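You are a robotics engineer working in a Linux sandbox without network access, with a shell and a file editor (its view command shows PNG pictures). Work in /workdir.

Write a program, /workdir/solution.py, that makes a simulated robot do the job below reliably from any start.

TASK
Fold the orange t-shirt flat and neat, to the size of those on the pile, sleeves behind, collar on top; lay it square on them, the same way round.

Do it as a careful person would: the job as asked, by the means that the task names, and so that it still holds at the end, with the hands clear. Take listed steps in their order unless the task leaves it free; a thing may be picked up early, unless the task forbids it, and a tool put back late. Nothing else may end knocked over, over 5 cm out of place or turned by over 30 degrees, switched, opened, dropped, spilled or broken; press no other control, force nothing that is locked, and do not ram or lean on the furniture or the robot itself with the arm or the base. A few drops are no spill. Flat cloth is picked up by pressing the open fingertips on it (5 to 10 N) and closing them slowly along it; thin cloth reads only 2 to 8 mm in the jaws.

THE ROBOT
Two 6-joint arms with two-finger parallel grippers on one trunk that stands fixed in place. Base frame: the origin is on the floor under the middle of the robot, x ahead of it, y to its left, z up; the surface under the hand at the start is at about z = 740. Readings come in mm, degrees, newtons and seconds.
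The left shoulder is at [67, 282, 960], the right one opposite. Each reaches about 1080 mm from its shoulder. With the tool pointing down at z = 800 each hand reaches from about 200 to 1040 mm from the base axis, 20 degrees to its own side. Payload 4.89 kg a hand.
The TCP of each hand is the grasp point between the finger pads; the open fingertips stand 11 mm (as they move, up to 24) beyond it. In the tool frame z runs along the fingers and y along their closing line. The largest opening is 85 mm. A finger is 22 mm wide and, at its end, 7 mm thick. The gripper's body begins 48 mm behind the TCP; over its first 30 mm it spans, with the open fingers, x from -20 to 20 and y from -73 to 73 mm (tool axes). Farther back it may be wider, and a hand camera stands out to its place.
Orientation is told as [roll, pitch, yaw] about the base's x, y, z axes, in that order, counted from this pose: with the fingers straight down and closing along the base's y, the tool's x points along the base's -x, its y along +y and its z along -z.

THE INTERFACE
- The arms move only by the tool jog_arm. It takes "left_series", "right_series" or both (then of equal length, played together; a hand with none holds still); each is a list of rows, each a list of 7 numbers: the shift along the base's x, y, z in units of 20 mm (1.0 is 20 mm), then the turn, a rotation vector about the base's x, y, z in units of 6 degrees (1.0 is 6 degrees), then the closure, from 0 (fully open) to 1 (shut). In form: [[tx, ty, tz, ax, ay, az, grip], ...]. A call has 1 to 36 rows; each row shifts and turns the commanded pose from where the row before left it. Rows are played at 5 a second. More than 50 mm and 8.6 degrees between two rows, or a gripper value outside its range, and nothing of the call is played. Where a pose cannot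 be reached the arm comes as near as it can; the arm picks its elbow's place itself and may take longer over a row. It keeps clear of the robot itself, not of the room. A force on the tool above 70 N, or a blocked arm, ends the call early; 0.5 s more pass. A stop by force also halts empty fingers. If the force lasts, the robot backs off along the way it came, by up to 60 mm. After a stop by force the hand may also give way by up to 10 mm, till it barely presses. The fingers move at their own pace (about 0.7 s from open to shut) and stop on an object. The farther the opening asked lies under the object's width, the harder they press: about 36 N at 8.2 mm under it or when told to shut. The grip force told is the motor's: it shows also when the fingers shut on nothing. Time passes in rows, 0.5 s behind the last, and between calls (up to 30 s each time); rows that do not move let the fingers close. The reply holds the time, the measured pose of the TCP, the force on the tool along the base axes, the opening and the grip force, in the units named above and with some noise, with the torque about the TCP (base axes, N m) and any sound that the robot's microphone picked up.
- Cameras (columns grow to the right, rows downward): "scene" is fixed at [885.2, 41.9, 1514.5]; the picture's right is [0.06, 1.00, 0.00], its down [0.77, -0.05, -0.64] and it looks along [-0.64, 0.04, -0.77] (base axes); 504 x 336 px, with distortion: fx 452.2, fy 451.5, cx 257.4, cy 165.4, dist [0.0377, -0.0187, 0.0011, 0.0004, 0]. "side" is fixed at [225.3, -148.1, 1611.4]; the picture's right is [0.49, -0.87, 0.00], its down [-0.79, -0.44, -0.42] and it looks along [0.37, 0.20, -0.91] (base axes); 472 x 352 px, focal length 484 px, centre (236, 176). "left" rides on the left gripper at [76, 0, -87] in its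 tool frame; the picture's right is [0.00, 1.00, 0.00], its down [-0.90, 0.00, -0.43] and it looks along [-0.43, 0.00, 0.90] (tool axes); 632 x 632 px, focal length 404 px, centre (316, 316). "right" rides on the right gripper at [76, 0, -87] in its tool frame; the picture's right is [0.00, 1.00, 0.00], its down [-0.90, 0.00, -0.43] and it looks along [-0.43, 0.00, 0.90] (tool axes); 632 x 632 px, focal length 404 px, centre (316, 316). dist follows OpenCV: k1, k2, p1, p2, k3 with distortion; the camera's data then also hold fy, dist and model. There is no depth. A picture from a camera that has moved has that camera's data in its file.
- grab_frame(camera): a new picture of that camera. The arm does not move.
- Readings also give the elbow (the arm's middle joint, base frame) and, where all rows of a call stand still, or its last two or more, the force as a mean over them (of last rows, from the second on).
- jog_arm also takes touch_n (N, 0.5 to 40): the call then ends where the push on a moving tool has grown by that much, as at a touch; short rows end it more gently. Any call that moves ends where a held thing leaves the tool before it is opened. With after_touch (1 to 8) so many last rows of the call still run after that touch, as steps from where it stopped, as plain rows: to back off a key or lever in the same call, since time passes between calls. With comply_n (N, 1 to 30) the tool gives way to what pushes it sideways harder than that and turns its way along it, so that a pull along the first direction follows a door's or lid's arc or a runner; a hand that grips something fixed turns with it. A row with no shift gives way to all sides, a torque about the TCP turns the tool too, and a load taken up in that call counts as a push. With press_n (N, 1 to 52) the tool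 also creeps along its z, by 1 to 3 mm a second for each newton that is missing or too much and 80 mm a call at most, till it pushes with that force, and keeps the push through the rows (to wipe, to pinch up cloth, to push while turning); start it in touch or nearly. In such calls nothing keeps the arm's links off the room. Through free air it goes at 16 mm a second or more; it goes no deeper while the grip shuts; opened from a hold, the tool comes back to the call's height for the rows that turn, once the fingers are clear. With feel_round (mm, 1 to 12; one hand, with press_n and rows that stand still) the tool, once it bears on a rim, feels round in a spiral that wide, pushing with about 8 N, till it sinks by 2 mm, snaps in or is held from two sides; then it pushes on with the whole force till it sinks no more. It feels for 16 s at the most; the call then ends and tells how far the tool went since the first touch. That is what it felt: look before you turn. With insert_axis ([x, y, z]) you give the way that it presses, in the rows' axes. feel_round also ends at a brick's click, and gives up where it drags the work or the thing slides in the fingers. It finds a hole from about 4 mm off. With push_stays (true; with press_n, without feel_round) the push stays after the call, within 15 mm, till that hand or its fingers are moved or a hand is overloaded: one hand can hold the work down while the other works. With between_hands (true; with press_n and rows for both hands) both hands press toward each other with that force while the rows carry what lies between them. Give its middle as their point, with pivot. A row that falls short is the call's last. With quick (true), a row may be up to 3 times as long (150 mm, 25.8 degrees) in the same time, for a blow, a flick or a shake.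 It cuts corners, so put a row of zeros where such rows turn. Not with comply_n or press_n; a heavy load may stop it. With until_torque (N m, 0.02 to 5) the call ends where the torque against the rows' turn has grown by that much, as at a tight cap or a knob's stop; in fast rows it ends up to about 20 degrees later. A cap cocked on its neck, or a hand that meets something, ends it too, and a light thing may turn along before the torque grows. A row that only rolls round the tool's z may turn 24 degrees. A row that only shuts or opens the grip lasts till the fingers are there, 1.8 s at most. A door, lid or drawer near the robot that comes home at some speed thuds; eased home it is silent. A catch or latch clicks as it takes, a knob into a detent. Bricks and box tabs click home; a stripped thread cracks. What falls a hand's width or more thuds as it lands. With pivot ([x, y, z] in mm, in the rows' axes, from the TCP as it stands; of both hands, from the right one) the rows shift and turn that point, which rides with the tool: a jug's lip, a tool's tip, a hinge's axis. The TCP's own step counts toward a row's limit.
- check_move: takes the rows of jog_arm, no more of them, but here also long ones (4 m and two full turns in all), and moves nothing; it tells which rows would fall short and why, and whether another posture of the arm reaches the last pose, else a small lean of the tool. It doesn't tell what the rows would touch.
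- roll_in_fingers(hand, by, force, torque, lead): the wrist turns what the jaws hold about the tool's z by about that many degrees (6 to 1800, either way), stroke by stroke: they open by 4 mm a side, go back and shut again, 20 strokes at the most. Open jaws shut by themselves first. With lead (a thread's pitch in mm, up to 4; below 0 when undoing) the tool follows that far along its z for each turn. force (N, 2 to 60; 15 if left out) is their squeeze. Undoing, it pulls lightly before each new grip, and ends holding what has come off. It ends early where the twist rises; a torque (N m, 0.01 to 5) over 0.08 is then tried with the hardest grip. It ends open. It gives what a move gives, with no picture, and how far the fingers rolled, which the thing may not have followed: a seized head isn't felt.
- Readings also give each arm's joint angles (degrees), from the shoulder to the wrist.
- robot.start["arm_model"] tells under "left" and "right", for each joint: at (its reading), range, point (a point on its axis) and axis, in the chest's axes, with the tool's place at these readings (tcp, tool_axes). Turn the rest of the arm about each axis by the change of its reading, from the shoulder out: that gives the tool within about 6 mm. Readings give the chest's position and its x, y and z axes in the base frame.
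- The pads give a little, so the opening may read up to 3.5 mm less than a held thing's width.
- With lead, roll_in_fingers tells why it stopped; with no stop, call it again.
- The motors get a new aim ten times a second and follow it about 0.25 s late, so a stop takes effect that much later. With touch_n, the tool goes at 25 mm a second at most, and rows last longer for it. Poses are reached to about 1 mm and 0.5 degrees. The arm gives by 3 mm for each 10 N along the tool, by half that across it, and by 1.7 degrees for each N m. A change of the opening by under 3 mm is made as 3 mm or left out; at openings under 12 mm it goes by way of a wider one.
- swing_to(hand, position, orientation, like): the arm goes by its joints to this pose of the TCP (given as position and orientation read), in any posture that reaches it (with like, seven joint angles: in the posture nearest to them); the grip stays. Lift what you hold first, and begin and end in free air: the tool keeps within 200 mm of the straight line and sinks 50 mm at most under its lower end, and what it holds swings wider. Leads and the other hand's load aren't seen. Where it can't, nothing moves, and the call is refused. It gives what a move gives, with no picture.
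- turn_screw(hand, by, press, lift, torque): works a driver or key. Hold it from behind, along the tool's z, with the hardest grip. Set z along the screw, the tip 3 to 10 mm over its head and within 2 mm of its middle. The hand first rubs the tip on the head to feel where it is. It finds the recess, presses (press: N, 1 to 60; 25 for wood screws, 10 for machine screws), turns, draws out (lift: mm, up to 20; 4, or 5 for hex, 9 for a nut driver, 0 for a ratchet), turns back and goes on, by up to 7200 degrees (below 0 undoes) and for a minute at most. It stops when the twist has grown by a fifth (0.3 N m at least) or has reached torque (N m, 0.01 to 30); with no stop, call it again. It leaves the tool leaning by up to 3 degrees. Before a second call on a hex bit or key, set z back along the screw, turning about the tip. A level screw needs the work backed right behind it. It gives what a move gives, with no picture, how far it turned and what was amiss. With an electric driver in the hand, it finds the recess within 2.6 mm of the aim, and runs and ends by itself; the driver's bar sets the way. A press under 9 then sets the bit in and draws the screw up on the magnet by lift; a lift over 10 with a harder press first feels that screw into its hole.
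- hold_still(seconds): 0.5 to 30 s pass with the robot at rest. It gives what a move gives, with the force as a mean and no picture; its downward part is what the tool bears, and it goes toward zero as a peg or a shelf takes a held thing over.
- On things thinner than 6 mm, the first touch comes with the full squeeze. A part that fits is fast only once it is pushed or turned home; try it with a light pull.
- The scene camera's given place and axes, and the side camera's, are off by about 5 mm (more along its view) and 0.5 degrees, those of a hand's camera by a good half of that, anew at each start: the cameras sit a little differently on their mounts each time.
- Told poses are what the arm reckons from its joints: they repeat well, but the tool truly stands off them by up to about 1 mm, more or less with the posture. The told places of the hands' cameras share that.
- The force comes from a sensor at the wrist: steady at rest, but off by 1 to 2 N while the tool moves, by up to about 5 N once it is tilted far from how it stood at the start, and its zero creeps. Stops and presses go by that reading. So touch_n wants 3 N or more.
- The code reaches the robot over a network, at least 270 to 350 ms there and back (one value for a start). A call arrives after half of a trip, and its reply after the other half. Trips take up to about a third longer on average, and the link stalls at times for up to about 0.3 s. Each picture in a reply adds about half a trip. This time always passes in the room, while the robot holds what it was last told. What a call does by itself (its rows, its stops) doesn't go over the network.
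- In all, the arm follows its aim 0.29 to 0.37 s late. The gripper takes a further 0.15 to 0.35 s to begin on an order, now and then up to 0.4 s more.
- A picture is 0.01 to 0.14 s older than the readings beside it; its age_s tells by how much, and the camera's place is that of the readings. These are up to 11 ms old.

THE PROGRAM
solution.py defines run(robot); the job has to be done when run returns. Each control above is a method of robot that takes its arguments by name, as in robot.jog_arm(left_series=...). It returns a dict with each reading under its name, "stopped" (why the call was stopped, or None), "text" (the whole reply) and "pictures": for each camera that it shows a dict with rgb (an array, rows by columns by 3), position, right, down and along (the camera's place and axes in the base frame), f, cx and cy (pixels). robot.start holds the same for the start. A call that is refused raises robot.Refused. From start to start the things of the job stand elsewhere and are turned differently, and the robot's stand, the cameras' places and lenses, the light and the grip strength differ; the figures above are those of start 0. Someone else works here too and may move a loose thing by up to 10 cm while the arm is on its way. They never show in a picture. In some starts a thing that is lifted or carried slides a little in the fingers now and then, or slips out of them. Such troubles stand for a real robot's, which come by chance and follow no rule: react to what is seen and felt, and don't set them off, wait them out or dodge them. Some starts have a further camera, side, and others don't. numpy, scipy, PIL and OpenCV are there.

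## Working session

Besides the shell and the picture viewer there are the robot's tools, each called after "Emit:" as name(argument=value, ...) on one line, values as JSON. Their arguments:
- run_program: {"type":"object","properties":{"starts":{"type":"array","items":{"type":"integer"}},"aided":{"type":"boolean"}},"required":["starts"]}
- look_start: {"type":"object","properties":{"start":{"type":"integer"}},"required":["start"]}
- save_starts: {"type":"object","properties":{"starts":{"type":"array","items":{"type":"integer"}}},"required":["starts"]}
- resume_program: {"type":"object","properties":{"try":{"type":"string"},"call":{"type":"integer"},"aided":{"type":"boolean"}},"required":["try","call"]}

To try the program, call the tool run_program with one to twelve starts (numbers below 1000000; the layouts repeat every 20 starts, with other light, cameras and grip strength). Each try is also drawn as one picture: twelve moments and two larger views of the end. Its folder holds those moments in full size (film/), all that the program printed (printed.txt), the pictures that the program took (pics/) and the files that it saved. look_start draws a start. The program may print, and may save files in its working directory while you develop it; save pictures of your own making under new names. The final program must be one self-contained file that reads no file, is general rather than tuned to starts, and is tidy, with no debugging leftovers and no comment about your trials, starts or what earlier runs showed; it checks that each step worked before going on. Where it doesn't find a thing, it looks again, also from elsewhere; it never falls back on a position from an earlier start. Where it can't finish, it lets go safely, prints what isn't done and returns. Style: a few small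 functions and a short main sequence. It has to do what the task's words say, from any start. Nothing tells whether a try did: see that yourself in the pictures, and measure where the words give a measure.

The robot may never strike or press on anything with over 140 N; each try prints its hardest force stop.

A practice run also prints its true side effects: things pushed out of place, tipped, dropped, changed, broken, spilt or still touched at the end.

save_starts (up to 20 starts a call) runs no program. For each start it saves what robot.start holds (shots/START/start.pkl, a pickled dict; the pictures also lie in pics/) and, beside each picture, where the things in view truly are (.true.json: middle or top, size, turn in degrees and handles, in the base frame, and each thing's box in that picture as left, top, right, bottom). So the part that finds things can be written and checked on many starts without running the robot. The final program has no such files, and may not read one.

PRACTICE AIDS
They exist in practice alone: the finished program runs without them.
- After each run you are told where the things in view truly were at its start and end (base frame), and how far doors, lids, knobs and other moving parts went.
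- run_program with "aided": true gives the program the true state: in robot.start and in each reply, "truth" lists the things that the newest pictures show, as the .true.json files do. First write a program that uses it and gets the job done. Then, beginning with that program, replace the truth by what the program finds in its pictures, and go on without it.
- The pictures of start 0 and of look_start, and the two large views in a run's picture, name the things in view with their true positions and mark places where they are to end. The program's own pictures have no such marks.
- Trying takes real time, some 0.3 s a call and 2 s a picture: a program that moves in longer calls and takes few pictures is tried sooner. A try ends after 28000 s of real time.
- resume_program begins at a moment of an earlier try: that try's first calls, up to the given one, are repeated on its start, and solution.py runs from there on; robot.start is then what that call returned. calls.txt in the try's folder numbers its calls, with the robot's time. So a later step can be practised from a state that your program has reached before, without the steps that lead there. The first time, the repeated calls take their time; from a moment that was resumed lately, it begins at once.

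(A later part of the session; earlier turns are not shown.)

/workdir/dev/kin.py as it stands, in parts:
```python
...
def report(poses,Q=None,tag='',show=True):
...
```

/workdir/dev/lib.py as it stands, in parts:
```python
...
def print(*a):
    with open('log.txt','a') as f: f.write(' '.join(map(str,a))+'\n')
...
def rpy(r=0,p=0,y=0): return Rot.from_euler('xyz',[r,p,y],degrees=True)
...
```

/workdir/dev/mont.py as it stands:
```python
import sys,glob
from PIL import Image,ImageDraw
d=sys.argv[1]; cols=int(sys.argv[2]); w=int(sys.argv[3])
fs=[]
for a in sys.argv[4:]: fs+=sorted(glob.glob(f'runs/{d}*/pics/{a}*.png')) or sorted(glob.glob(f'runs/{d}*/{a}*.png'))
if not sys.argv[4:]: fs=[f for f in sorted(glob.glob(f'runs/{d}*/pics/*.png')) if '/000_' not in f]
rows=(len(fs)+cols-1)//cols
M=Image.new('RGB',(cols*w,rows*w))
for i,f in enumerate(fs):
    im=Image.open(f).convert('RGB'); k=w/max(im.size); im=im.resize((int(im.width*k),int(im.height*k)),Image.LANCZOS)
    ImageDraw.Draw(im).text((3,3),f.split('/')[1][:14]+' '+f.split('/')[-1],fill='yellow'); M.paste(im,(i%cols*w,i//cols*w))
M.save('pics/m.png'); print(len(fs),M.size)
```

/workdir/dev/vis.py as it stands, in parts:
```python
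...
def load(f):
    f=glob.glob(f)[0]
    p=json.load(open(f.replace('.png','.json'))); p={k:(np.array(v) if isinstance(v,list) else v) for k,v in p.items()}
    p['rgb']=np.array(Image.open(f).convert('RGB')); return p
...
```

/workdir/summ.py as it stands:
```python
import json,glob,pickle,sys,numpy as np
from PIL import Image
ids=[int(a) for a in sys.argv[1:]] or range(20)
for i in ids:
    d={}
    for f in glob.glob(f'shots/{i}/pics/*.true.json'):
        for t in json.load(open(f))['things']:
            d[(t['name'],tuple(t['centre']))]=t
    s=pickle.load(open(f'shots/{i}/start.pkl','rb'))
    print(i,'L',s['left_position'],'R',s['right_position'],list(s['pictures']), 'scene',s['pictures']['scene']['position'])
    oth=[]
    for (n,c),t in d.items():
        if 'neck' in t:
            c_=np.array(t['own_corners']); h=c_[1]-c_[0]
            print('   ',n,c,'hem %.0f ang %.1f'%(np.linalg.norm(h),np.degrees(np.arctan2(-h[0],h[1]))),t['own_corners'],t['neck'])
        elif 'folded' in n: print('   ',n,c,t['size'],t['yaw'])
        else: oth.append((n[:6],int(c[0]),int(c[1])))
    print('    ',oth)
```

```bash
cd /workdir && python3 dev/mont.py 009_start8 4 400 && cat runs/009_start8/log.txt | cut -c1-260 && python3 summ.py | cut -c1-220
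```

```text
13 (1600, 1600)
above      t=87.0 real=7 l (673 115 776) (0 0 -57) F(0 0 1) w39.5 g0 | r (524 -28 777) (0 0 -58) F(1 -0 2) w40.0 g0  
press      t=88.4 real=17 l (674 115 773) (0 0 -57) F(0 0 2) w40.0 g0 | r (524 -28 775) (0 0 -58) F(0 -0 2) w40.0 g0  
spin       t=93.3 real=83 l (500 74 771) (-0 -0 63) F(0 2 4) w40.0 g1 | r (699 14 772) (-0 0 63) F(-0 -2 5) w40.0 g0  
up         t=94.8 real=97 l (499 73 880) (0 0 62) F(0 0 -1) w39.5 g0 | r (697 15 880) (0 -0 62) F(-0 -0 0) w40.0 g0  
look       t=98.7 real=100 l (450 330 1051) (-0 20 -0) F(1 0 -1) w84.8 g0 | r (600 0 1170) (-0 20 -0) F(0 -0 0) w85.2 g0  
   truth  c (602 37 750) top 774.0 own (579 155 746) (508 112 747) (627 90 749) (542 28 748) neck (533 146 742) 0.3
pre        t=101.5 real=103 l (450 329 1051) (-0 20 0) F(1 -0 -1) w84.8 g0 | r (450 -50 951) (0 0 -0) F(1 -0 1) w85.2 g0  
check every row is in reach
above      t=107.2 real=110 l (614 166 773) (5 -0 -148) F(-0 0 0) w58.0 g0 | r (480 80 773) (-5 -8 33) F(0 -1 1) w58.5 g0  
pinch      t=117.1 real=242 l (614 165 771) (5 0 -148) F(-1 -1 6) w6.0 g17 | r (481 80 772) (-5 -8 33) F(1 0 6) w6.0 g16  
   truth  c (594 52 750) top 781.0 own (585 169 757) (494 106 758) (617 107 748) (534 43 747) neck (535 148 762) 0.27
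   truth  c (594 52 750) top 781.0 own (585 169 757) (494 106 758) (617 107 748) (534 43 747) neck (535 148 762) 0.27
lift       t=120.9 real=292 l (684 54 1022) (0 -0 -147) F(-0 0 -1) w4.8 g34 | r (550 -32 1021) (0 -8 32) F(-0 -0 -0) w4.8 g34  
   truth  c (618 10 906) top 1035.0 own (658 61 1011) (564 -4 1003) (656 39 933) (574 -7 919) neck (607 41 1018) 0.09
   truth  c (620 6 906) top 1035.0 own (658 61 1010) (564 -4 1003) (657 38 932) (576 -9 919) neck (606 41 1017) 0.1
   truth  c (619 7 906) top 1035.0 own (658 61 1010) (564 -4 1003) (656 38 933) (575 -9 919) neck (606 41 1018) 0.09
carry      t=126.4 real=343 l (254 469 1021) (-16 16 -92) F(2 0 -0) w4.8 g34 | r (262 313 1021) (16 -16 89) F(0 -0 0) w4.8 g34  
   truth  c (253 401 907) top 1038.0 own (234 453 1013) (239 343 1005) (254 445 930) (243 361 911) neck (218 402 1014) 0.09
lay        t=129.0 real=367 l (362 475 940) (-12 16 -90) F(1 0 -0) w4.8 g34 | r (371 319 940) (12 -16 90) F(-0 -0 0) w4.8 g34  
   truth  c (325 404 841) top 956.0 own (343 458 931) (348 349 924) (350 449 842) (341 365 827) neck (327 407 932) 0.16
lay        t=131.6 real=393 l (418 479 826) (-0 16 -87) F(1 1 2) w4.8 g33 | r (426 322 825) (-0 -16 93) F(0 0 3) w4.8 g33  
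   truth  c (358 406 796) top 848.0 own (406 465 816) (415 351 822) (385 449 790) (364 366 793) neck (395 411 831) 0.23
   truth  c (358 406 796) top 848.0 own (406 465 816) (415 351 822) (385 449 790) (364 366 793) neck (395 411 831) 0.23
release    t=135.2 real=429 l (488 481 891) (0 16 -87) F(0 1 -0) w29.5 g0 | r (496 326 892) (0 -16 93) F(0 0 0) w30.0 g0  
look       t=139.9 real=436 r (400 65 944) (-0 -46 90) F(-1 0 2) w85.2 g0 | l (450 380 1000) (0 25 -0) F(1 0 -1) w85.2 g0  
   truth  c (367 406 794) top 824.0 own (478 455 791) (489 370 793) (386 450 790) (371 365 793) neck (478 414 791) 0.28
   truth  c (367 406 794) top 824.0 own (478 455 791) (489 370 793) (386 450 790) (371 365 793) neck (478 414 791) 0.28
0 L [598.9, 311.2, 979.2] R [530.9, -181.0, 1036.3] ['scene', 'right', 'left', 'side'] scene [ 885.2   41.9 1514.5]
    orange t-shirt (514.0, 40.0, 742.0) hem 364 ang 3.0 [[264.0, -155.0, 742.0], [245.0, 209.0, 743.0], [626.0, 321.0, 743.0], [655.0, -227.0, 743.0]] [738.0, 52.0, 742.0]
    folded orange t-shirt (380.0, 397.0, 771.0) [215.0, 244.0, 21.0] -89.0
    folded orange t-shirt (388.0, 401.0, 750.0) [215.0, 244.0, 21.0] -92.0
     [('player', 590, -305), ('player', 660, -300), ('motor ', 570, -365), ('idler ', 565, -427), ('small ', 705, -435), ('single', 560, -500)]
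1 L [576.7, 478.3, 1078.1] R [641.3, -111.5, 1016.7] ['scene', 'right', 'left', 'side'] scene [ 332.2 -346.8 1497. ]
    orange t-shirt (564.0, 140.0, 742.0) hem 364 ang 3.0 [[314.0, -55.0, 742.0], [295.0, 309.0, 743.0], [676.0, 421.0, 743.0], [705.0, -127.0, 743.0]] [788.0, 152.0, 742.0]
    folded orange t-shirt (408.0, 487.0, 771.0) [215.0, 244.0, 21.0] -90.0
    folded orange t-shirt (417.0, 490.0, 750.0) [215.0, 244.0, 21.0] -93.0
     [('player', 640, -205), ('player', 710, -200), ('motor ', 620, -265), ('idler ', 615, -327), ('small ', 755, -335), ('single', 610, -400)]
2 L [604.8, 363.7, 1073.4] R [555.0, -214.4, 1031.1] ['scene', 'right', 'left', 'side'] scene [ 205.  -596.9 1329.5]
    orange t-shirt (514.0, 40.0, 742.0) hem 364 ang 3.0 [[264.0, -155.0, 742.0], [245.0, 209.0, 743.0], [626.0, 321.0, 743.0], [655.0, -227.0, 743.0]] [738.0, 52.0, 742.0]
    folded orange t-shirt (428.0, 422.0, 771.0) [215.0, 244.0, 21.0] -87.0
    folded orange t-shirt (438.0, 428.0, 750.0) [215.0, 244.0, 21.0] -90.0
     [('player', 590, -305), ('player', 660, -300), ('motor ', 570, -365), ('idler ', 565, -427), ('small ', 705, -435), ('single', 560, -500)]
3 L [687.6, 276.0, 1016.0] R [612.2, -146.9, 1001.1] ['scene', 'right', 'left', 'side'] scene [ 840.4  358.7 1519.2]
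    orange t-shirt (514.0, 40.0, 742.0) hem 364 ang 3.0 [[264.0, -155.0, 742.0], [245.0, 209.0, 743.0], [626.0, 321.0, 743.0], [655.0, -227.0, 743.0]] [738.0, 52.0, 742.0]
    folded orange t-shirt (395.0, 400.0, 771.0) [215.0, 244.0, 21.0] -88.0
    folded orange t-shirt (403.0, 405.0, 750.0) [215.0, 244.0, 21.0] -91.0
     [('player', 590, -305), ('player', 660, -300), ('motor ', 570, -365), ('idler ', 565, -427), ('small ', 705, -435), ('single', 560, -500)]
4 L [671.1, 321.0, 977.2] R [598.5, -136.1, 987.7] ['scene', 'right', 'left', 'side'] scene [ 363.1 -334.  1540.7]
    orange t-shirt (514.0, 41.0, 742.0) hem 364 ang 3.0 [[264.0, -155.0, 742.0], [245.0, 209.0, 743.0], [626.0, 322.0, 743.0], [655.0, -227.0, 743.0]] [738.0, 52.0, 742.0]
    folded orange t-shirt (390.0, 402.0, 771.0) [215.0, 244.0, 21.0] -78.0
    folded orange t-shirt (401.0, 414.0, 750.0) [215.0, 244.0, 21.0] -81.0
     [('player', 590, -305), ('player', 660, -300), ('motor ', 570, -365), ('idler ', 565, -427), ('small ', 705, -435), ('single', 560, -500)]
5 L [635.6, 309.5, 1007.7] R [542.2, -140.1, 1059.8] ['scene', 'right', 'left', 'side'] scene [ 965.1  -86.9 1440.2]
    orange t-shirt (564.0, 40.0, 742.0) hem 364 ang 3.0 [[314.0, -155.0, 742.0], [295.0, 209.0, 743.0], [676.0, 321.0, 743.0], [705.0, -227.0, 743.0]] [788.0, 52.0, 742.0]
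    folded orange t-shirt (408.0, 360.0, 771.0) [215.0, 244.0, 21.0] -92.0
    folded orange t-shirt (417.0, 362.0, 750.0) [215.0, 244.0, 21.0] -94.0
     [('player', 640, -305), ('player', 710, -300), ('motor ', 620, -365), ('idler ', 615, -427)]
6 L [610.9, 353.5, 1028.0] R [529.9, -180.9, 1039.0] ['scene', 'right', 'left', 'side'] scene [ 915.2 -324.  1383.3]
    orange t-shirt (514.0, 40.0, 742.0) hem 364 ang 3.0 [[264.0, -155.0, 742.0], [245.0, 209.0, 743.0], [626.0, 321.0, 743.0], [655.0, -227.0, 743.0]] [738.0, 52.0, 742.0]
    folded orange t-shirt (362.0, 366.0, 771.0) [215.0, 244.0, 21.0] -85.0
    folded orange t-shirt (374.0, 374.0, 750.0) [215.0, 244.0, 21.0] -88.0
     [('player', 590, -305), ('player', 660, -300), ('motor ', 570, -365), ('idler ', 565, -427), ('small ', 705, -435), ('single', 560, -500)]
7 L [616.9, 375.1, 1073.6] R [546.4, -125.7, 1074.2] ['scene', 'right', 'left', 'side'] scene [ 857.2 -323.5 1417.2]
    orange t-shirt (514.0, 40.0, 742.0) hem 364 ang 3.0 [[264.0, -155.0, 742.0], [245.0, 209.0, 743.0], [626.0, 321.0, 743.0], [655.0, -227.0, 743.0]] [738.0, 52.0, 742.0]
    folded orange t-shirt (400.0, 406.0, 771.0) [215.0, 244.0, 21.0] -85.0
    folded orange t-shirt (412.0, 414.0, 750.0) [215.0, 244.0, 21.0] -88.0
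     [('player', 590, -305), ('player', 660, -300), ('motor ', 570, -365), ('idler ', 565, -427)]
8 L [517.9, 213.5, 1042.2] R [546.9, -124.1, 983.5] ['scene', 'right', 'left', 'side'] scene [ 817.2  216.2 1436.4]
    orange t-shirt (514.0, 40.0, 742.0) hem 364 ang 3.0 [[264.0, -155.0, 742.0], [245.0, 209.0, 743.0], [626.0, 321.0, 743.0], [655.0, -227.0, 743.0]] [738.0, 52.0, 742.0]
    folded orange t-shirt (373.0, 404.0, 771.0) [215.0, 244.0, 21.0] -87.0
    folded orange t-shirt (383.0, 411.0, 750.0) [215.0, 244.0, 21.0] -89.0
     [('player', 590, -305), ('player', 660, -300), ('motor ', 570, -365), ('idler ', 565, -427), ('small ', 705, -435), ('single', 560, -500)]
9 L [695.4, 328.2, 1010.9] R [677.3, -190.1, 1017.1] ['scene', 'right', 'left', 'side'] scene [   86.5 -1049.3  1917.2]
    orange t-shirt (514.0, 40.0, 742.0) hem 364 ang 3.0 [[264.0, -155.0, 742.0], [245.0, 209.0, 743.0], [626.0, 321.0, 743.0], [655.0, -227.0, 743.0]] [738.0, 52.0, 742.0]
    folded orange t-shirt (364.0, 390.0, 771.0) [215.0, 244.0, 21.0] -90.0
    folded orange t-shirt (373.0, 393.0, 750.0) [215.0, 244.0, 21.0] -92.0
     [('player', 660, -300), ('player', 590, -305), ('motor ', 570, -365), ('small ', 705, -435), ('idler ', 565, -427), ('single', 560, -500)]
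10 L [622.1, 294.0, 1054.7] R [605.0, -261.1, 1078.0] ['scene', 'right', 'left', 'side'] scene [ 316.4 -684.7 1300.3]
    orange t-shirt (514.0, 40.0, 742.0) hem 364 ang 3.0 [[264.0, -155.0, 742.0], [245.0, 209.0, 743.0], [626.0, 321.0, 743.0], [655.0, -227.0, 743.0]] [738.0, 52.0, 742.0]
    folded orange t-shirt (379.0, 393.0, 771.0) [215.0, 244.0, 21.0] -85.0
    folded orange t-shirt (391.0, 401.0, 750.0) [215.0, 244.0, 21.0] -88.0
     [('player', 590, -305), ('player', 660, -300), ('motor ', 570, -365), ('idler ', 565, -427), ('small ', 705, -435), ('single', 560, -500)]
11 L [653.6, 302.9, 1007.0] R [513.1, -225.9, 995.4] ['scene', 'right', 'left', 'side'] scene [ 217.4 -451.5 1489.8]
    orange t-shirt (514.0, 40.0, 742.0) hem 364 ang 3.0 [[264.0, -155.0, 742.0], [245.0, 209.0, 743.0], [626.0, 321.0, 743.0], [655.0, -227.0, 743.0]] [738.0, 52.0, 742.0]
    folded orange t-shirt (381.0, 402.0, 771.0) [215.0, 244.0, 21.0] -81.0
    folded orange t-shirt (393.0, 414.0, 750.0) [215.0, 244.0, 21.0] -84.0
     [('player', 590, -305), ('motor ', 570, -365), ('player', 660, -300), ('idler ', 565, -427), ('single', 560, -500), ('small ', 705, -435)]
12 L [598.7, 308.2, 1071.2] R [636.4, -242.7, 1032.8] ['scene', 'right', 'left', 'side'] scene [ 924.2  345.1 1480.8]
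    orange t-shirt (564.0, 40.0, 742.0) hem 364 ang 3.0 [[314.0, -155.0, 742.0], [295.0, 209.0, 743.0], [676.0, 321.0, 743.0], [705.0, -227.0, 743.0]] [788.0, 52.0, 742.0]
    folded orange t-shirt (419.0, 415.0, 771.0) [215.0, 244.0, 21.0] -95.0
    folded orange t-shirt (428.0, 413.0, 750.0) [215.0, 244.0, 21.0] -98.0
     [('player', 640, -305), ('player', 710, -300), ('motor ', 620, -365), ('idler ', 615, -427), ('small ', 755, -435), ('single', 610, -500)]
13 L [545.8, 433.5, 1058.6] R [554.1, -82.8, 1000.4] ['scene', 'right', 'left', 'side'] scene [ 866.6  512.3 1437.4]
    orange t-shirt (514.0, 90.0, 742.0) hem 364 ang 3.0 [[264.0, -105.0, 742.0], [245.0, 259.0, 743.0], [626.0, 371.0, 743.0], [655.0, -177.0, 743.0]] [738.0, 102.0, 742.0]
    folded orange t-shirt (365.0, 470.0, 771.0) [215.0, 244.0, 21.0] -87.0
    folded orange t-shirt (375.0, 476.0, 750.0) [215.0, 244.0, 21.0] -90.0
     [('player', 590, -255), ('player', 660, -250), ('motor ', 570, -315), ('idler ', 565, -377), ('small ', 705, -385), ('single', 560, -450)]
14 L [634.6, 396.9, 987.0] R [530.2, -181.7, 1062.1] ['scene', 'right', 'left', 'side'] scene [ 912.1   76.3 1564.4]
    orange t-shirt (514.0, 40.0, 742.0) hem 364 ang 3.0 [[264.0, -155.0, 742.0], [245.0, 209.0, 743.0], [626.0, 321.0, 743.0], [655.0, -227.0, 743.0]] [738.0, 52.0, 742.0]
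    folded orange t-shirt (368.0, 379.0, 771.0) [215.0, 244.0, 21.0] -82.0
    folded orange t-shirt (379.0, 389.0, 750.0) [215.0, 244.0, 21.0] -85.0
     [('player', 590, -305), ('player', 660, -300), ('motor ', 570, -365), ('idler ', 565, -427), ('small ', 705, -435), ('single', 560, -500)]
15 L [537.2, 261.4, 1027.4] R [595.3, -193.6, 1003.3] ['scene', 'right', 'left', 'side'] scene [ 894.1  -26.5 1490.6]
    orange t-shirt (514.0, 40.0, 742.0) hem 364 ang 3.0 [[264.0, -155.0, 742.0], [245.0, 209.0, 743.0], [626.0, 321.0, 743.0], [655.0, -227.0, 743.0]] [738.0, 52.0, 742.0]
    folded orange t-shirt (399.0, 402.0, 771.0) [215.0, 244.0, 21.0] -87.0
    folded orange t-shirt (409.0, 408.0, 750.0) [215.0, 244.0, 21.0] -90.0
     [('player', 590, -305), ('player', 660, -300), ('motor ', 570, -365), ('idler ', 565, -427), ('small ', 705, -435)]
16 L [708.0, 360.5, 1017.8] R [667.9, -258.5, 1026.9] ['scene', 'right', 'left', 'side'] scene [-145.9 -697.1 1603.5]
    orange t-shirt (514.0, 40.0, 742.0) hem 364 ang 3.0 [[264.0, -155.0, 742.0], [245.0, 209.0, 743.0], [626.0, 321.0, 743.0], [655.0, -227.0, 743.0]] [738.0, 52.0, 742.0]
    folded orange t-shirt (389.0, 411.0, 771.0) [215.0, 244.0, 21.0] -94.0
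    folded orange t-shirt (399.0, 410.0, 750.0) [215.0, 244.0, 21.0] -97.0
     [('player', 660, -300), ('player', 590, -305), ('motor ', 570, -365), ('small ', 705, -435), ('idler ', 565, -427), ('single', 560, -500)]
17 L [698.0, 399.6, 1017.9] R [605.0, -263.3, 1058.7] ['scene', 'right', 'left', 'side'] scene [ 822.3 -496.  1463.2]
    orange t-shirt (514.0, 40.0, 742.0) hem 364 ang 3.0 [[264.0, -155.0, 742.0], [245.0, 209.0, 743.0], [626.0, 321.0, 743.0], [655.0, -227.0, 743.0]] [738.0, 52.0, 742.0]
    folded orange t-shirt (360.0, 410.0, 771.0) [215.0, 244.0, 21.0] -91.0
    folded orange t-shirt (369.0, 413.0, 750.0) [215.0, 244.0, 21.0] -93.0
     [('player', 590, -305), ('player', 660, -300), ('motor ', 570, -365), ('idler ', 565, -427), ('small ', 705, -435), ('single', 560, -500)]
18 L [694.2, 345.9, 1058.4] R [653.3, -268.1, 1017.8] ['scene', 'right', 'left', 'side'] scene [ 318.5 -600.4 1426.2]
    orange t-shirt (564.0, 40.0, 742.0) hem 364 ang 3.0 [[314.0, -155.0, 742.0], [295.0, 209.0, 743.0], [676.0, 321.0, 743.0], [705.0, -227.0, 743.0]] [788.0, 52.0, 742.0]
    folded orange t-shirt (430.0, 402.0, 771.0) [215.0, 244.0, 21.0] -89.0
    folded orange t-shirt (439.0, 407.0, 750.0) [215.0, 244.0, 21.0] -91.0
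     [('player', 640, -305), ('player', 710, -300), ('motor ', 620, -365), ('idler ', 615, -427), ('small ', 755, -435), ('single', 610, -500)]
19 L [575.1, 364.4, 1053.8] R [671.6, -257.8, 985.9] ['scene', 'right', 'left', 'side'] scene [ 264.2 -631.9 1336.9]
    orange t-shirt (514.0, 40.0, 742.0) hem 364 ang 3.0 [[264.0, -155.0, 742.0], [245.0, 209.0, 743.0], [626.0, 321.0, 743.0], [655.0, -227.0, 743.0]] [738.0, 52.0, 742.0]
    folded orange t-shirt (392.0, 405.0, 771.0) [215.0, 244.0, 21.0] -85.0
    folded orange t-shirt (405.0, 414.0, 750.0) [215.0, 244.0, 21.0] -87.0
     [('player', 660, -300), ('player', 590, -305), ('motor ', 570, -365), ('small ', 705, -435), ('idler ', 565, -427), ('single', 560, -500)]
```

View /workdir/pics/m.png

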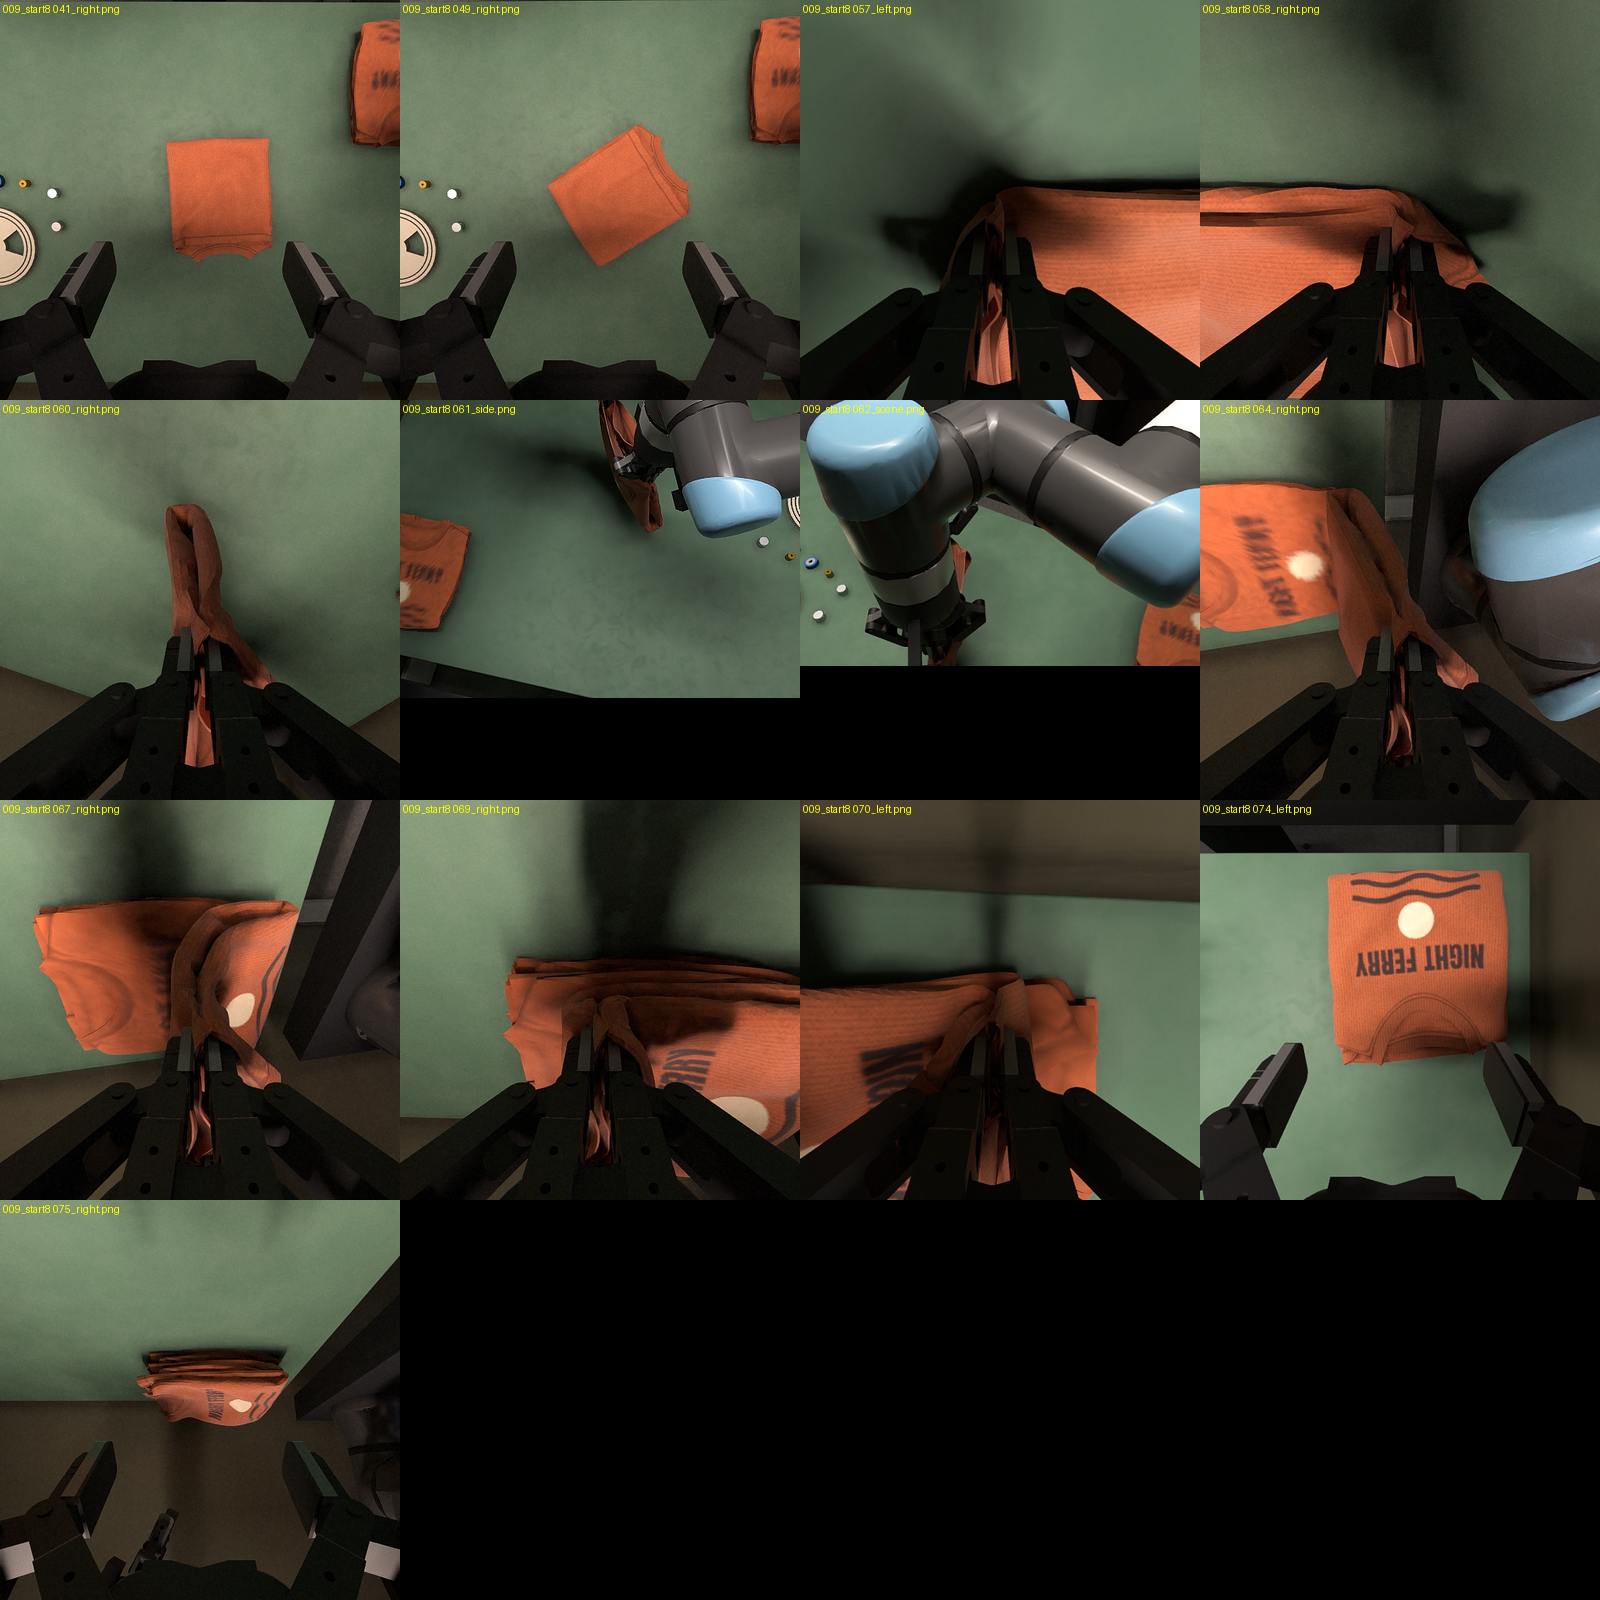

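View /workdir/runs/009_start8/film.png

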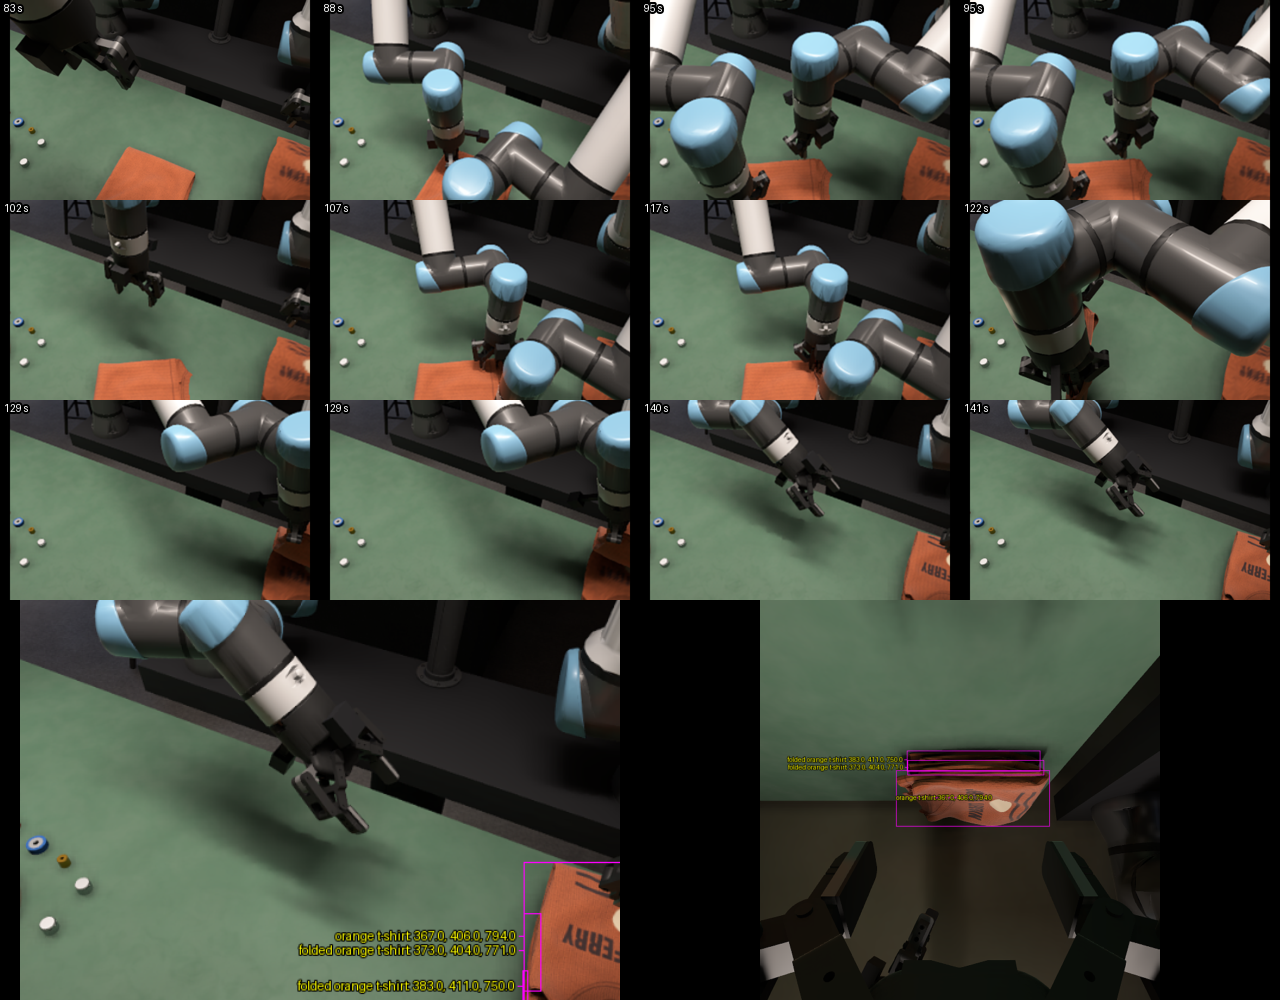

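```bash
cd /workdir && python3 -c "
import json
d=json.load(open('shots/0/pics/000_scene.true.json'))
for k,v in d.items():
    if k!='things': print(k,v)
for t in d['things']:
    if 'shirt' in t['name']: print(t)
"; cat shots/0/pics/000_left.json; echo; python3 -c "
import pickle
s=pickle.load(open('shots/0/start.pkl','rb')); print(list(s)); print({k:(v if k!='rgb' else v.shape) for k,v in s['pictures']['left'].items()})
for i in range(20):
    s=pickle.load(open(f'shots/{i}/start.pkl','rb')); print(i,[(c,p['rgb'].shape[:2],round(p['f']),'dist' in p) for c,p in s['pictures'].items() if c in('left','right')])
"
cat > /tmp/k.py <<'E'
import sys; sys.path.insert(0,'dev')
from lib import *; from kin import *
from builtins import print
for x in (500,560,620,680):
  for y in (-50,40,140,220):
    zs=[z for z in range(1100,1400,10) if ik('right',np.array([x,y,z],float),rpy(0,20,0),q0('right'))[1]<1]
    print(x,y,max(zs) if zs else None,end=' | ')
  print()
E
python3 /tmp/k.py
```

```text
time_s 0.0
{'name': 'orange t-shirt', 'centre': [514.0, 40.0, 742.0], 'corners': [[245.0, 209.0, 743.0], [264.0, -155.0, 742.0], [655.0, -227.0, 743.0], [626.0, 321.0, 743.0]], 'top_z': 747.0, 'own_corners': [[264.0, -155.0, 742.0], [245.0, 209.0, 743.0], [626.0, 321.0, 743.0], [655.0, -227.0, 743.0]], 'lies_open': 1.0, 'neck': [738.0, 52.0, 742.0], 'box': [90, 161, 412, 338]}
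{'name': 'folded orange t-shirt', 'centre': [380.0, 397.0, 771.0], 'size': [215.0, 244.0, 21.0], 'yaw': -89.0, 'tilt': 0, 'foot_top_z': [761.0, 781.0], 'box': [359, 155, 468, 253]}
{'name': 'folded orange t-shirt', 'centre': [388.0, 401.0, 750.0], 'size': [215.0, 244.0, 21.0], 'yaw': -92.0, 'tilt': 0, 'foot_top_z': [738.0, 762.0], 'box': [365, 207, 481, 262]}
{"position": [522.8, 311.0, 1065.2], "right": [-0.0016, 1.0, -0.0014], "down": [0.9024, 0.002, 0.4308], "along": [0.4308, -0.0006, -0.9024], "f": 404.4, "cx": 316.0, "cy": 316.0, "age_s": 0.039}
['stopped', 'text', 't', 'left_position', 'left_orientation', 'left_ft_force', 'left_moment', 'left_width', 'left_grasp_force', 'left_joint angles', 'left_elbow', 'right_position', 'right_orientation', 'right_ft_force', 'right_moment', 'right_width', 'right_grasp_force', 'right_joint angles', 'right_elbow', 'chest position', 'chest axes', 'pictures', 'arm_model']
{'position': array([ 522.8,  311. , 1065.2]), 'right': array([-0.0016,  1.    , -0.0014]), 'down': array([0.9024, 0.002 , 0.4308]), 'along': array([ 4.308e-01, -6.000e-04, -9.024e-01]), 'f': 404.4, 'cx': 316.0, 'cy': 316.0, 'age_s': 0.039, 'rgb': (632, 632, 3)}
0 [('right', (632, 632), 404, False), ('left', (632, 632), 404, False)]
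1 [('right', (632, 632), 404, False), ('left', (632, 632), 404, False)]
2 [('right', (632, 632), 404, False), ('left', (632, 632), 404, False)]
3 [('right', (632, 632), 404, False), ('left', (632, 632), 404, False)]
4 [('right', (632, 632), 404, False), ('left', (632, 632), 404, False)]
5 [('right', (632, 632), 404, False), ('left', (632, 632), 404, False)]
6 [('right', (632, 632), 404, False), ('left', (632, 632), 404, False)]
7 [('right', (632, 632), 404, False), ('left', (632, 632), 404, False)]
8 [('right', (632, 632), 404, False), ('left', (632, 632), 404, False)]
9 [('right', (632, 632), 404, False), ('left', (632, 632), 404, False)]
10 [('right', (632, 632), 404, False), ('left', (632, 632), 404, False)]
11 [('right', (632, 632), 404, False), ('left', (632, 632), 404, False)]
12 [('right', (632, 632), 404, False), ('left', (632, 632), 404, False)]
13 [('right', (632, 632), 404, False), ('left', (632, 632), 404, False)]
14 [('right', (632, 632), 404, False), ('left', (632, 632), 404, False)]
15 [('right', (632, 632), 404, False), ('left', (632, 632), 404, False)]
16 [('right', (632, 632), 404, False), ('left', (632, 632), 404, False)]
17 [('right', (632, 632), 404, False), ('left', (632, 632), 404, False)]
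18 [('right', (632, 632), 404, False), ('left', (632, 632), 404, False)]
19 [('right', (632, 632), 404, False), ('left', (632, 632), 404, False)]
500 -50 1320 | 500 40 1270 | 500 140 1180 | 500 220 None | 
560 -50 1270 | 560 40 1210 | 560 140 1120 | 560 220 None | 
620 -50 1210 | 620 40 1140 | 620 140 None | 620 220 None | 
680 -50 1140 | 680 40 None | 680 140 None | 680 220 None | 
```

```bash
cd /workdir && cat > /tmp/k.py <<'E'
import sys; sys.path.insert(0,'dev')
from lib import *; from kin import *
from builtins import print
def view(spot,h,yaw,pitch,ahead):
    R=rpy(0,pitch,yaw); cam=np.array([*spot,740+h])-rpy(0,0,yaw).apply([ahead,0,0])
    return cam-R.apply([-76,0,87]),R
park={'left':([450,300,1000],rpy()),'right':([450,-300,1000],rpy())}
for spot in ((520,0),(514,40),(564,40),(564,140),(620,0),(660,0),(500,300),(700,250)):
    for h,p,a in ((640,5,110),(640,0,170),(600,0,160)):
        report({'left':view(spot,h,0,p,a),'right':park['right']},None,str((spot,h,p)))
for spot in ((360,422),(430,422),(300,450),(530,420),(600,40),(660,40),(700,0)):
    report({'left':view(spot,420,-90,11,0),'right':park['right']},None,str(spot))
E
python3 /tmp/k.py
```

```text
((520, 0), 640, 5) l [31, 20, 44, 59, 87, 31] r [-2, -11, 121, 110, 90, -2] gap 215 fing/tool ymax 482 sh
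((520, 0), 640, 0) l [35, 11, 55, 66, 90, 35] r [-2, -11, 121, 110, 90, -2] gap 216 fing/tool ymax 482 sh
((520, 0), 600, 0) l [34, 10, 63, 73, 90, 34] r [-2, -11, 121, 110, 90, -2] gap 205 fing/tool ymax 482 sh
((514, 40), 640, 5) l [28, 14, 51, 61, 88, 28] r [-2, -11, 121, 110, 90, -2] gap 252 fing/tool ymax 482 sh
((514, 40), 640, 0) l [32, 6, 61, 67, 90, 32] r [-2, -11, 121, 110, 90, -2] gap 254 fing/tool ymax 482 sh
((514, 40), 600, 0) l [31, 5, 68, 73, 90, 31] r [-2, -11, 121, 110, 90, -2] gap 245 fing/tool ymax 482 sh
((564, 40), 640, 5) l [26, 21, 42, 58, 88, 26] r [-2, -11, 121, 110, 90, -2] gap 261 fing/tool ymax 482 sh
((564, 40), 640, 0) l [29, 11, 55, 66, 90, 29] r [-2, -11, 121, 110, 90, -2] gap 254 fing/tool ymax 482 sh
((564, 40), 600, 0) l [28, 10, 62, 73, 90, 29] r [-2, -11, 121, 110, 90, -2] gap 246 fing/tool ymax 482 sh
((564, 140), 640, 5) l [16, 11, 55, 61, 89, 16] r [-2, -11, 121, 110, 90, -2] gap 356 fing/tool ymax 482 sh
((564, 140), 640, 0) l [19, 2, 65, 67, 90, 19] r [-2, -11, 121, 110, 90, -2] gap 351 fing/tool ymax 482 sh
((564, 140), 600, 0) l [18, 1, 72, 74, 90, 18] r [-2, -11, 121, 110, 90, -2] gap 345 fing/tool ymax 482 sh
((620, 0), 640, 5) l [27, 38, 15, 48, 88, 27] r [-2, -11, 121, 110, 90, -2] gap 243 fing/tool ymax 482 sh
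((620, 0), 640, 0) l [30, 23, 39, 62, 90, 30] r [-2, -11, 121, 110, 90, -2] gap 225 fing/tool ymax 482 sh
((620, 0), 600, 0) l [29, 21, 48, 69, 90, 29] r [-2, -11, 121, 110, 90, -2] gap 219 fing/tool ymax 482 sh
((660, 0), 640, 5) l [25, 55, 2, 31, 88, 25] SHORT 147 r [-2, -11, 121, 110, 90, -2] gap 253 fing/tool ymax 482 sh
((660, 0), 640, 0) l [28, 30, 29, 58, 90, 28] r [-2, -11, 121, 110, 90, -2] gap 238 fing/tool ymax 482 sh
((660, 0), 600, 0) l [28, 27, 40, 67, 90, 28] r [-2, -11, 121, 110, 90, -2] gap 233 fing/tool ymax 482 sh
((500, 300), 640, 5) l [-2, -6, 73, 62, 90, -2] r [-2, -11, 121, 110, 90, -2] gap 420 sh/sh ymax 486 w1
((500, 300), 640, 0) l [-2, -16, 81, 65, 90, -2] r [-2, -11, 121, 110, 90, -2] gap 417 elbow/elbow ymax 485 w1
((500, 300), 600, 0) l [-2, -16, 87, 71, 90, -2] r [-2, -11, 121, 110, 90, -2] gap 418 elbow/elbow ymax 485 w1
((700, 250), 640, 5) l [3, 26, 34, 55, 90, 3] r [-2, -11, 121, 110, 90, -2] gap 421 sh/sh ymax 482 sh
((700, 250), 640, 0) l [4, 13, 52, 66, 90, 4] r [-2, -11, 121, 110, 90, -2] gap 421 sh/sh ymax 482 sh
((700, 250), 600, 0) l [4, 13, 60, 72, 90, 4] r [-2, -11, 121, 110, 90, -2] gap 421 sh/sh ymax 482 sh
(360, 422) l [-6, -28, 124, 97, 101, -96] r [-2, -11, 121, 110, 90, -2] gap 413 elbow/elbow ymax 495 w1
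(430, 422) l [-5, -17, 118, 101, 101, -95] r [-2, -11, 121, 110, 90, -2] gap 412 elbow/elbow ymax 497 w1
(300, 450) l [-15, -41, 129, 91, 101, -105] r [-2, -11, 121, 110, 90, -2] gap 387 elbow/elbow ymax 504 w1
(530, 420) l [-4, -3, 106, 104, 101, -94] r [-2, -11, 121, 110, 90, -2] gap 420 sh/sh ymax 498 w1
(600, 40) l [31, 31, 61, 86, 99, -58] r [-2, -11, 121, 110, 90, -2] gap 198 tool/tool ymax 482 sh
(660, 40) l [29, 39, 48, 82, 100, -61] r [-2, -11, 121, 110, 90, -2] gap 227 w2/tool ymax 482 sh
(700, 0) l [30, 52, 26, 72, 99, -59] r [-2, -11, 121, 110, 90, -2] gap 215 w2/tool ymax 482 sh
```

View /workdir/runs/009_start8/pics/074_left.png

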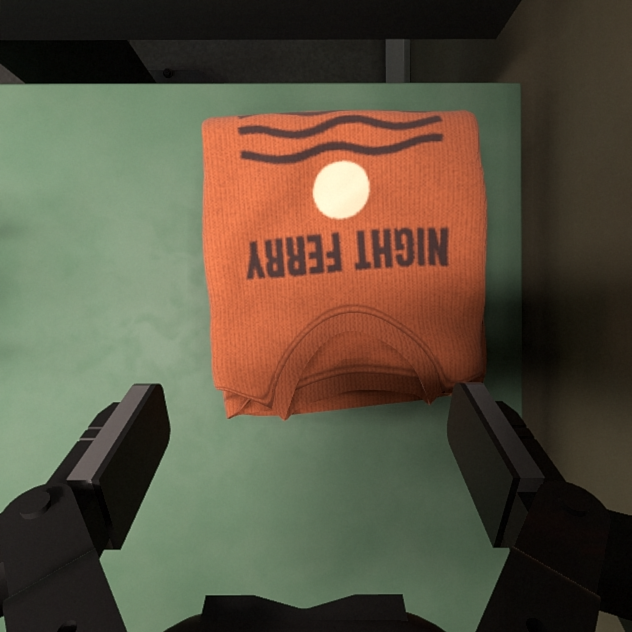

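```bash
cd /workdir && cat > dev/main.py <<'E'
"""Fold the orange t-shirt, which lies face down, and lay it face up on the pile.

Lengths are in mm and angles in degrees. In a garment's frame, u runs towards
the collar, v to the left of that and z up from what the garment lies on.
"""
import cv2
import numpy as np
from scipy.spatial.transform import Rotation

SIDE = {"left": 1, "right": -1}
NOMINAL_TABLE_Z = 740
OPEN = 85
CAMERA_OFFSET = (-76, 0, 87)
# The part of a hand camera's picture that the open fingers leave free, in picture widths.
FREE_VIEW = np.array([(.005, .005), (.995, .005), (.995, .6), (.7, .6), (.7, .92),
                      (.28, .92), (.28, .6), (.005, .6)])


class Failed(Exception):
    """A step of the job did not work."""


# ---------------------------------------------------------------- geometry

def rotation(roll=0, pitch=0, yaw=0):
    return Rotation.from_euler("xyz", [roll, pitch, yaw], degrees=True)


def wrap(angle, period=360):
    return (angle + period / 2) % period - period / 2


def finger_length(opening):
    """How far the fingertips stand beyond the TCP; they swing on 57 mm links."""
    return np.sqrt(57 ** 2 - (opening / 2 - 5.7) ** 2) - 33


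class Frame:
    """A place and a heading on a level surface."""

    def __init__(self, origin, heading=0):
        self.origin, self.heading = np.array(origin, float), heading
        self.axes = rotation(yaw=heading)

    def at(self, u, v, z=0):
        return self.origin + self.axes.apply([u, v, z])

    def moved(self, u=0, v=0, z=0, turn=0):
        return Frame(self.at(u, v, z), self.heading + turn)

    def local(self, points):
        return self.axes.inv().apply(points - self.origin)

    def tips(self, u, v, z, opening, yaw=0, lean=0, tilt=0):
        """The hand's pose with its fingertips here, the wrist leaning to -v and tilted to +u."""
        turn = self.axes * rotation(lean, tilt) * rotation(yaw=yaw)
        return self.at(u, v, z) + turn.apply([0, 0, finger_length(opening)]), turn, opening


# ------------------------------------------------------------------ motion

class Arms:
    """Moves the hands. A step maps each hand that moves to (position, rotation, opening)."""

    def __init__(self, robot):
        self.robot, self.state = robot, robot.start
        self.opening = dict.fromkeys(SIDE, OPEN)

    def pose(self, hand):
        return (np.array(self.state[hand + "_position"], float),
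                rotation(*self.state[hand + "_orientation"]), self.opening[hand])

    def rows(self, steps, stride):
        now = {hand: self.pose(hand) for hand in steps[0]}
        rows = {hand: [] for hand in now}
        for step in steps:
            shift = {h: step[h][0] - now[h][0] for h in now}
            turn = {h: (step[h][1] * now[h][1].inv()).as_rotvec(degrees=True) for h in now}
            count = 1 + int(max(max(np.linalg.norm(shift[h]) / stride, np.linalg.norm(turn[h]) / 8) for h in now))
            for h in now:
                row = np.r_[shift[h] / 20 / count, turn[h] / 6 / count, 1 - step[h][2] / OPEN]
                rows[h] += [row.tolist()] * count
            now = step
        return rows

    def move(self, steps, stride=40, **options):
        """Go through the steps; tell whether the hands got to the last one."""
        rows = self.rows(steps, stride)
        for first in range(0, max(map(len, rows.values())), 36):
            part = {hand: rows[hand][first:first + 36] for hand in rows}
            self.state = self.robot.jog_arm(**{hand + "_series": part[hand] for hand in part}, **options)
            self.opening.update({hand: OPEN * (1 - part[hand][-1][6]) for hand in part})
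            if self.state["stopped"]:
                return False
        return all(np.linalg.norm(self.pose(hand)[0] - steps[-1][hand][0]) < 20 for hand in rows)

    def go(self, steps, stride=40, **options):
        if not self.move(steps, stride, **options):
            raise Failed("a move fell short (%s)" % (self.state["stopped"] or "out of reach"))

    def park(self):
        """Raise both hands, each on its own side, and open them."""
        raised = {}
        for hand in SIDE:
            (x, y, z), turn, opening = self.pose(hand)
            raised[hand] = np.array([x, y, max(z, NOMINAL_TABLE_Z + 170)]), turn, opening
        home = Frame((450, 0, NOMINAL_TABLE_Z))
        self.go([raised, {hand: home.tips(0, 260 * SIDE[hand], 240, OPEN) for hand in SIDE}])

    def feel_height(self, spot):
        """The height of the surface at this spot, from a light touch."""
        hand = hand_for(spot)
        frame = Frame(spot)
        self.go([{hand: frame.tips(0, 0, 110, 20)}])
        if self.move([{hand: frame.tips(0, 0, -50, 20)}], stride=3, touch_n=4):
            raise Failed("no surface was felt")
        height = self.pose(hand)[0][2] - finger_length(20) + 0.3 * self.state[hand + "_ft_force"][2]
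        self.park()
        return height


def hand_for(spot):
    return "left" if spot[1] >= 0 else "right"


# ------------------------------------------------------------------ vision

def photograph(arms, spot, wide):
    """A hand camera's picture from high over the spot, or from closer and straight above it."""
    hand = hand_for(spot)
    turn = rotation() if wide else rotation(0, 11, -90 * SIDE[hand])
    camera = np.add(spot, (-170, 0, 640) if wide else (0, 0, 440))
    arms.move([{hand: (camera - turn.apply(CAMERA_OFFSET), turn, OPEN)}] * 2)
    picture = arms.robot.grab_frame(camera=hand)["pictures"][hand]
    arms.park()
    return picture
E
cat > dev/hook.py <<'E'


# ---- DEV HOOK
import time as _time, builtins as _b
def log(*a):
    with open('log.txt','a') as f: f.write(' '.join(map(str,a))+'\n')
def print(*a):
    log('PRINT',*a); _b.print(*a)
def I(v): return '('+' '.join('%.0f'%x for x in v)+')'
class _Spy:
    def __init__(s,r): s.r=r; s.start=r.start; s.Refused=r.Refused; s.n=0; s.t0=_time.time()
    def __getattr__(s,name):
        def f(**kw):
            L=getattr(s.r,name)(**kw); s.n+=1
            import inspect
            who='/'.join([x.function for x in inspect.stack()[1:9] if x.function not in('move','go','<module>','<lambda>','run','_run') and 'solution' in x.filename][:2])
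            if name=='jog_arm':
                log('%d %s t=%.1f r=%.0f'%(s.n,who,L['t'],_time.time()-s.t0),' | '.join('%s %s %s F%s w%.1f g%.0f'%(h[0],I(L[h+'_position']),I(L[h+'_orientation']),I(L[h+'_ft_force']),L[h+'_width'],L[h+'_grasp_force']) for h in SIDE if h+'_series' in kw),('STOP '+L['stopped'][:120]) if L['stopped'] else '')
            elif name=='grab_frame':
                T=[t for t in L.get('truth',None) or [] if t['name']=='orange t-shirt']
                log('%d %s pic %s'%(s.n,who,kw['camera']),*(['truth c',I(T[0]['centre']),'top',T[0]['top_z'],'own',*map(I,T[0]['own_corners']),'neck',I(T[0]['neck'])] if T else []))
            else: log('%d %s %s'%(s.n,name,L['text'][:200]))
            return L
        return f
_run=run
def run(robot): _run(_Spy(robot))
E
cat > dev/s1.py <<'E'
def run(robot):
    arms=Arms(robot); arms.park()
    photograph(arms,(520,0,740),True)
    T=robot.grab_frame(camera='scene')['truth']+robot.start['truth']
    sh=[t for t in T if t['name']=='orange t-shirt'][0]['centre']
    pl=max([t['centre'] for t in T if t['name']=='folded orange t-shirt'],key=lambda c:c[2])
    photograph(arms,sh,True)
    h=arms.feel_height((pl[0],pl[1]-70,740)); print('pile h',h)
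    h2=arms.feel_height((sh[0]+310,sh[1]+100,740)); print('table',h2)
    photograph(arms,(pl[0],pl[1],740),False)
    photograph(arms,(pl[0],pl[1],700),False)
E
cat dev/main.py dev/s1.py dev/hook.py > solution.py
```

```text
(no output)
```

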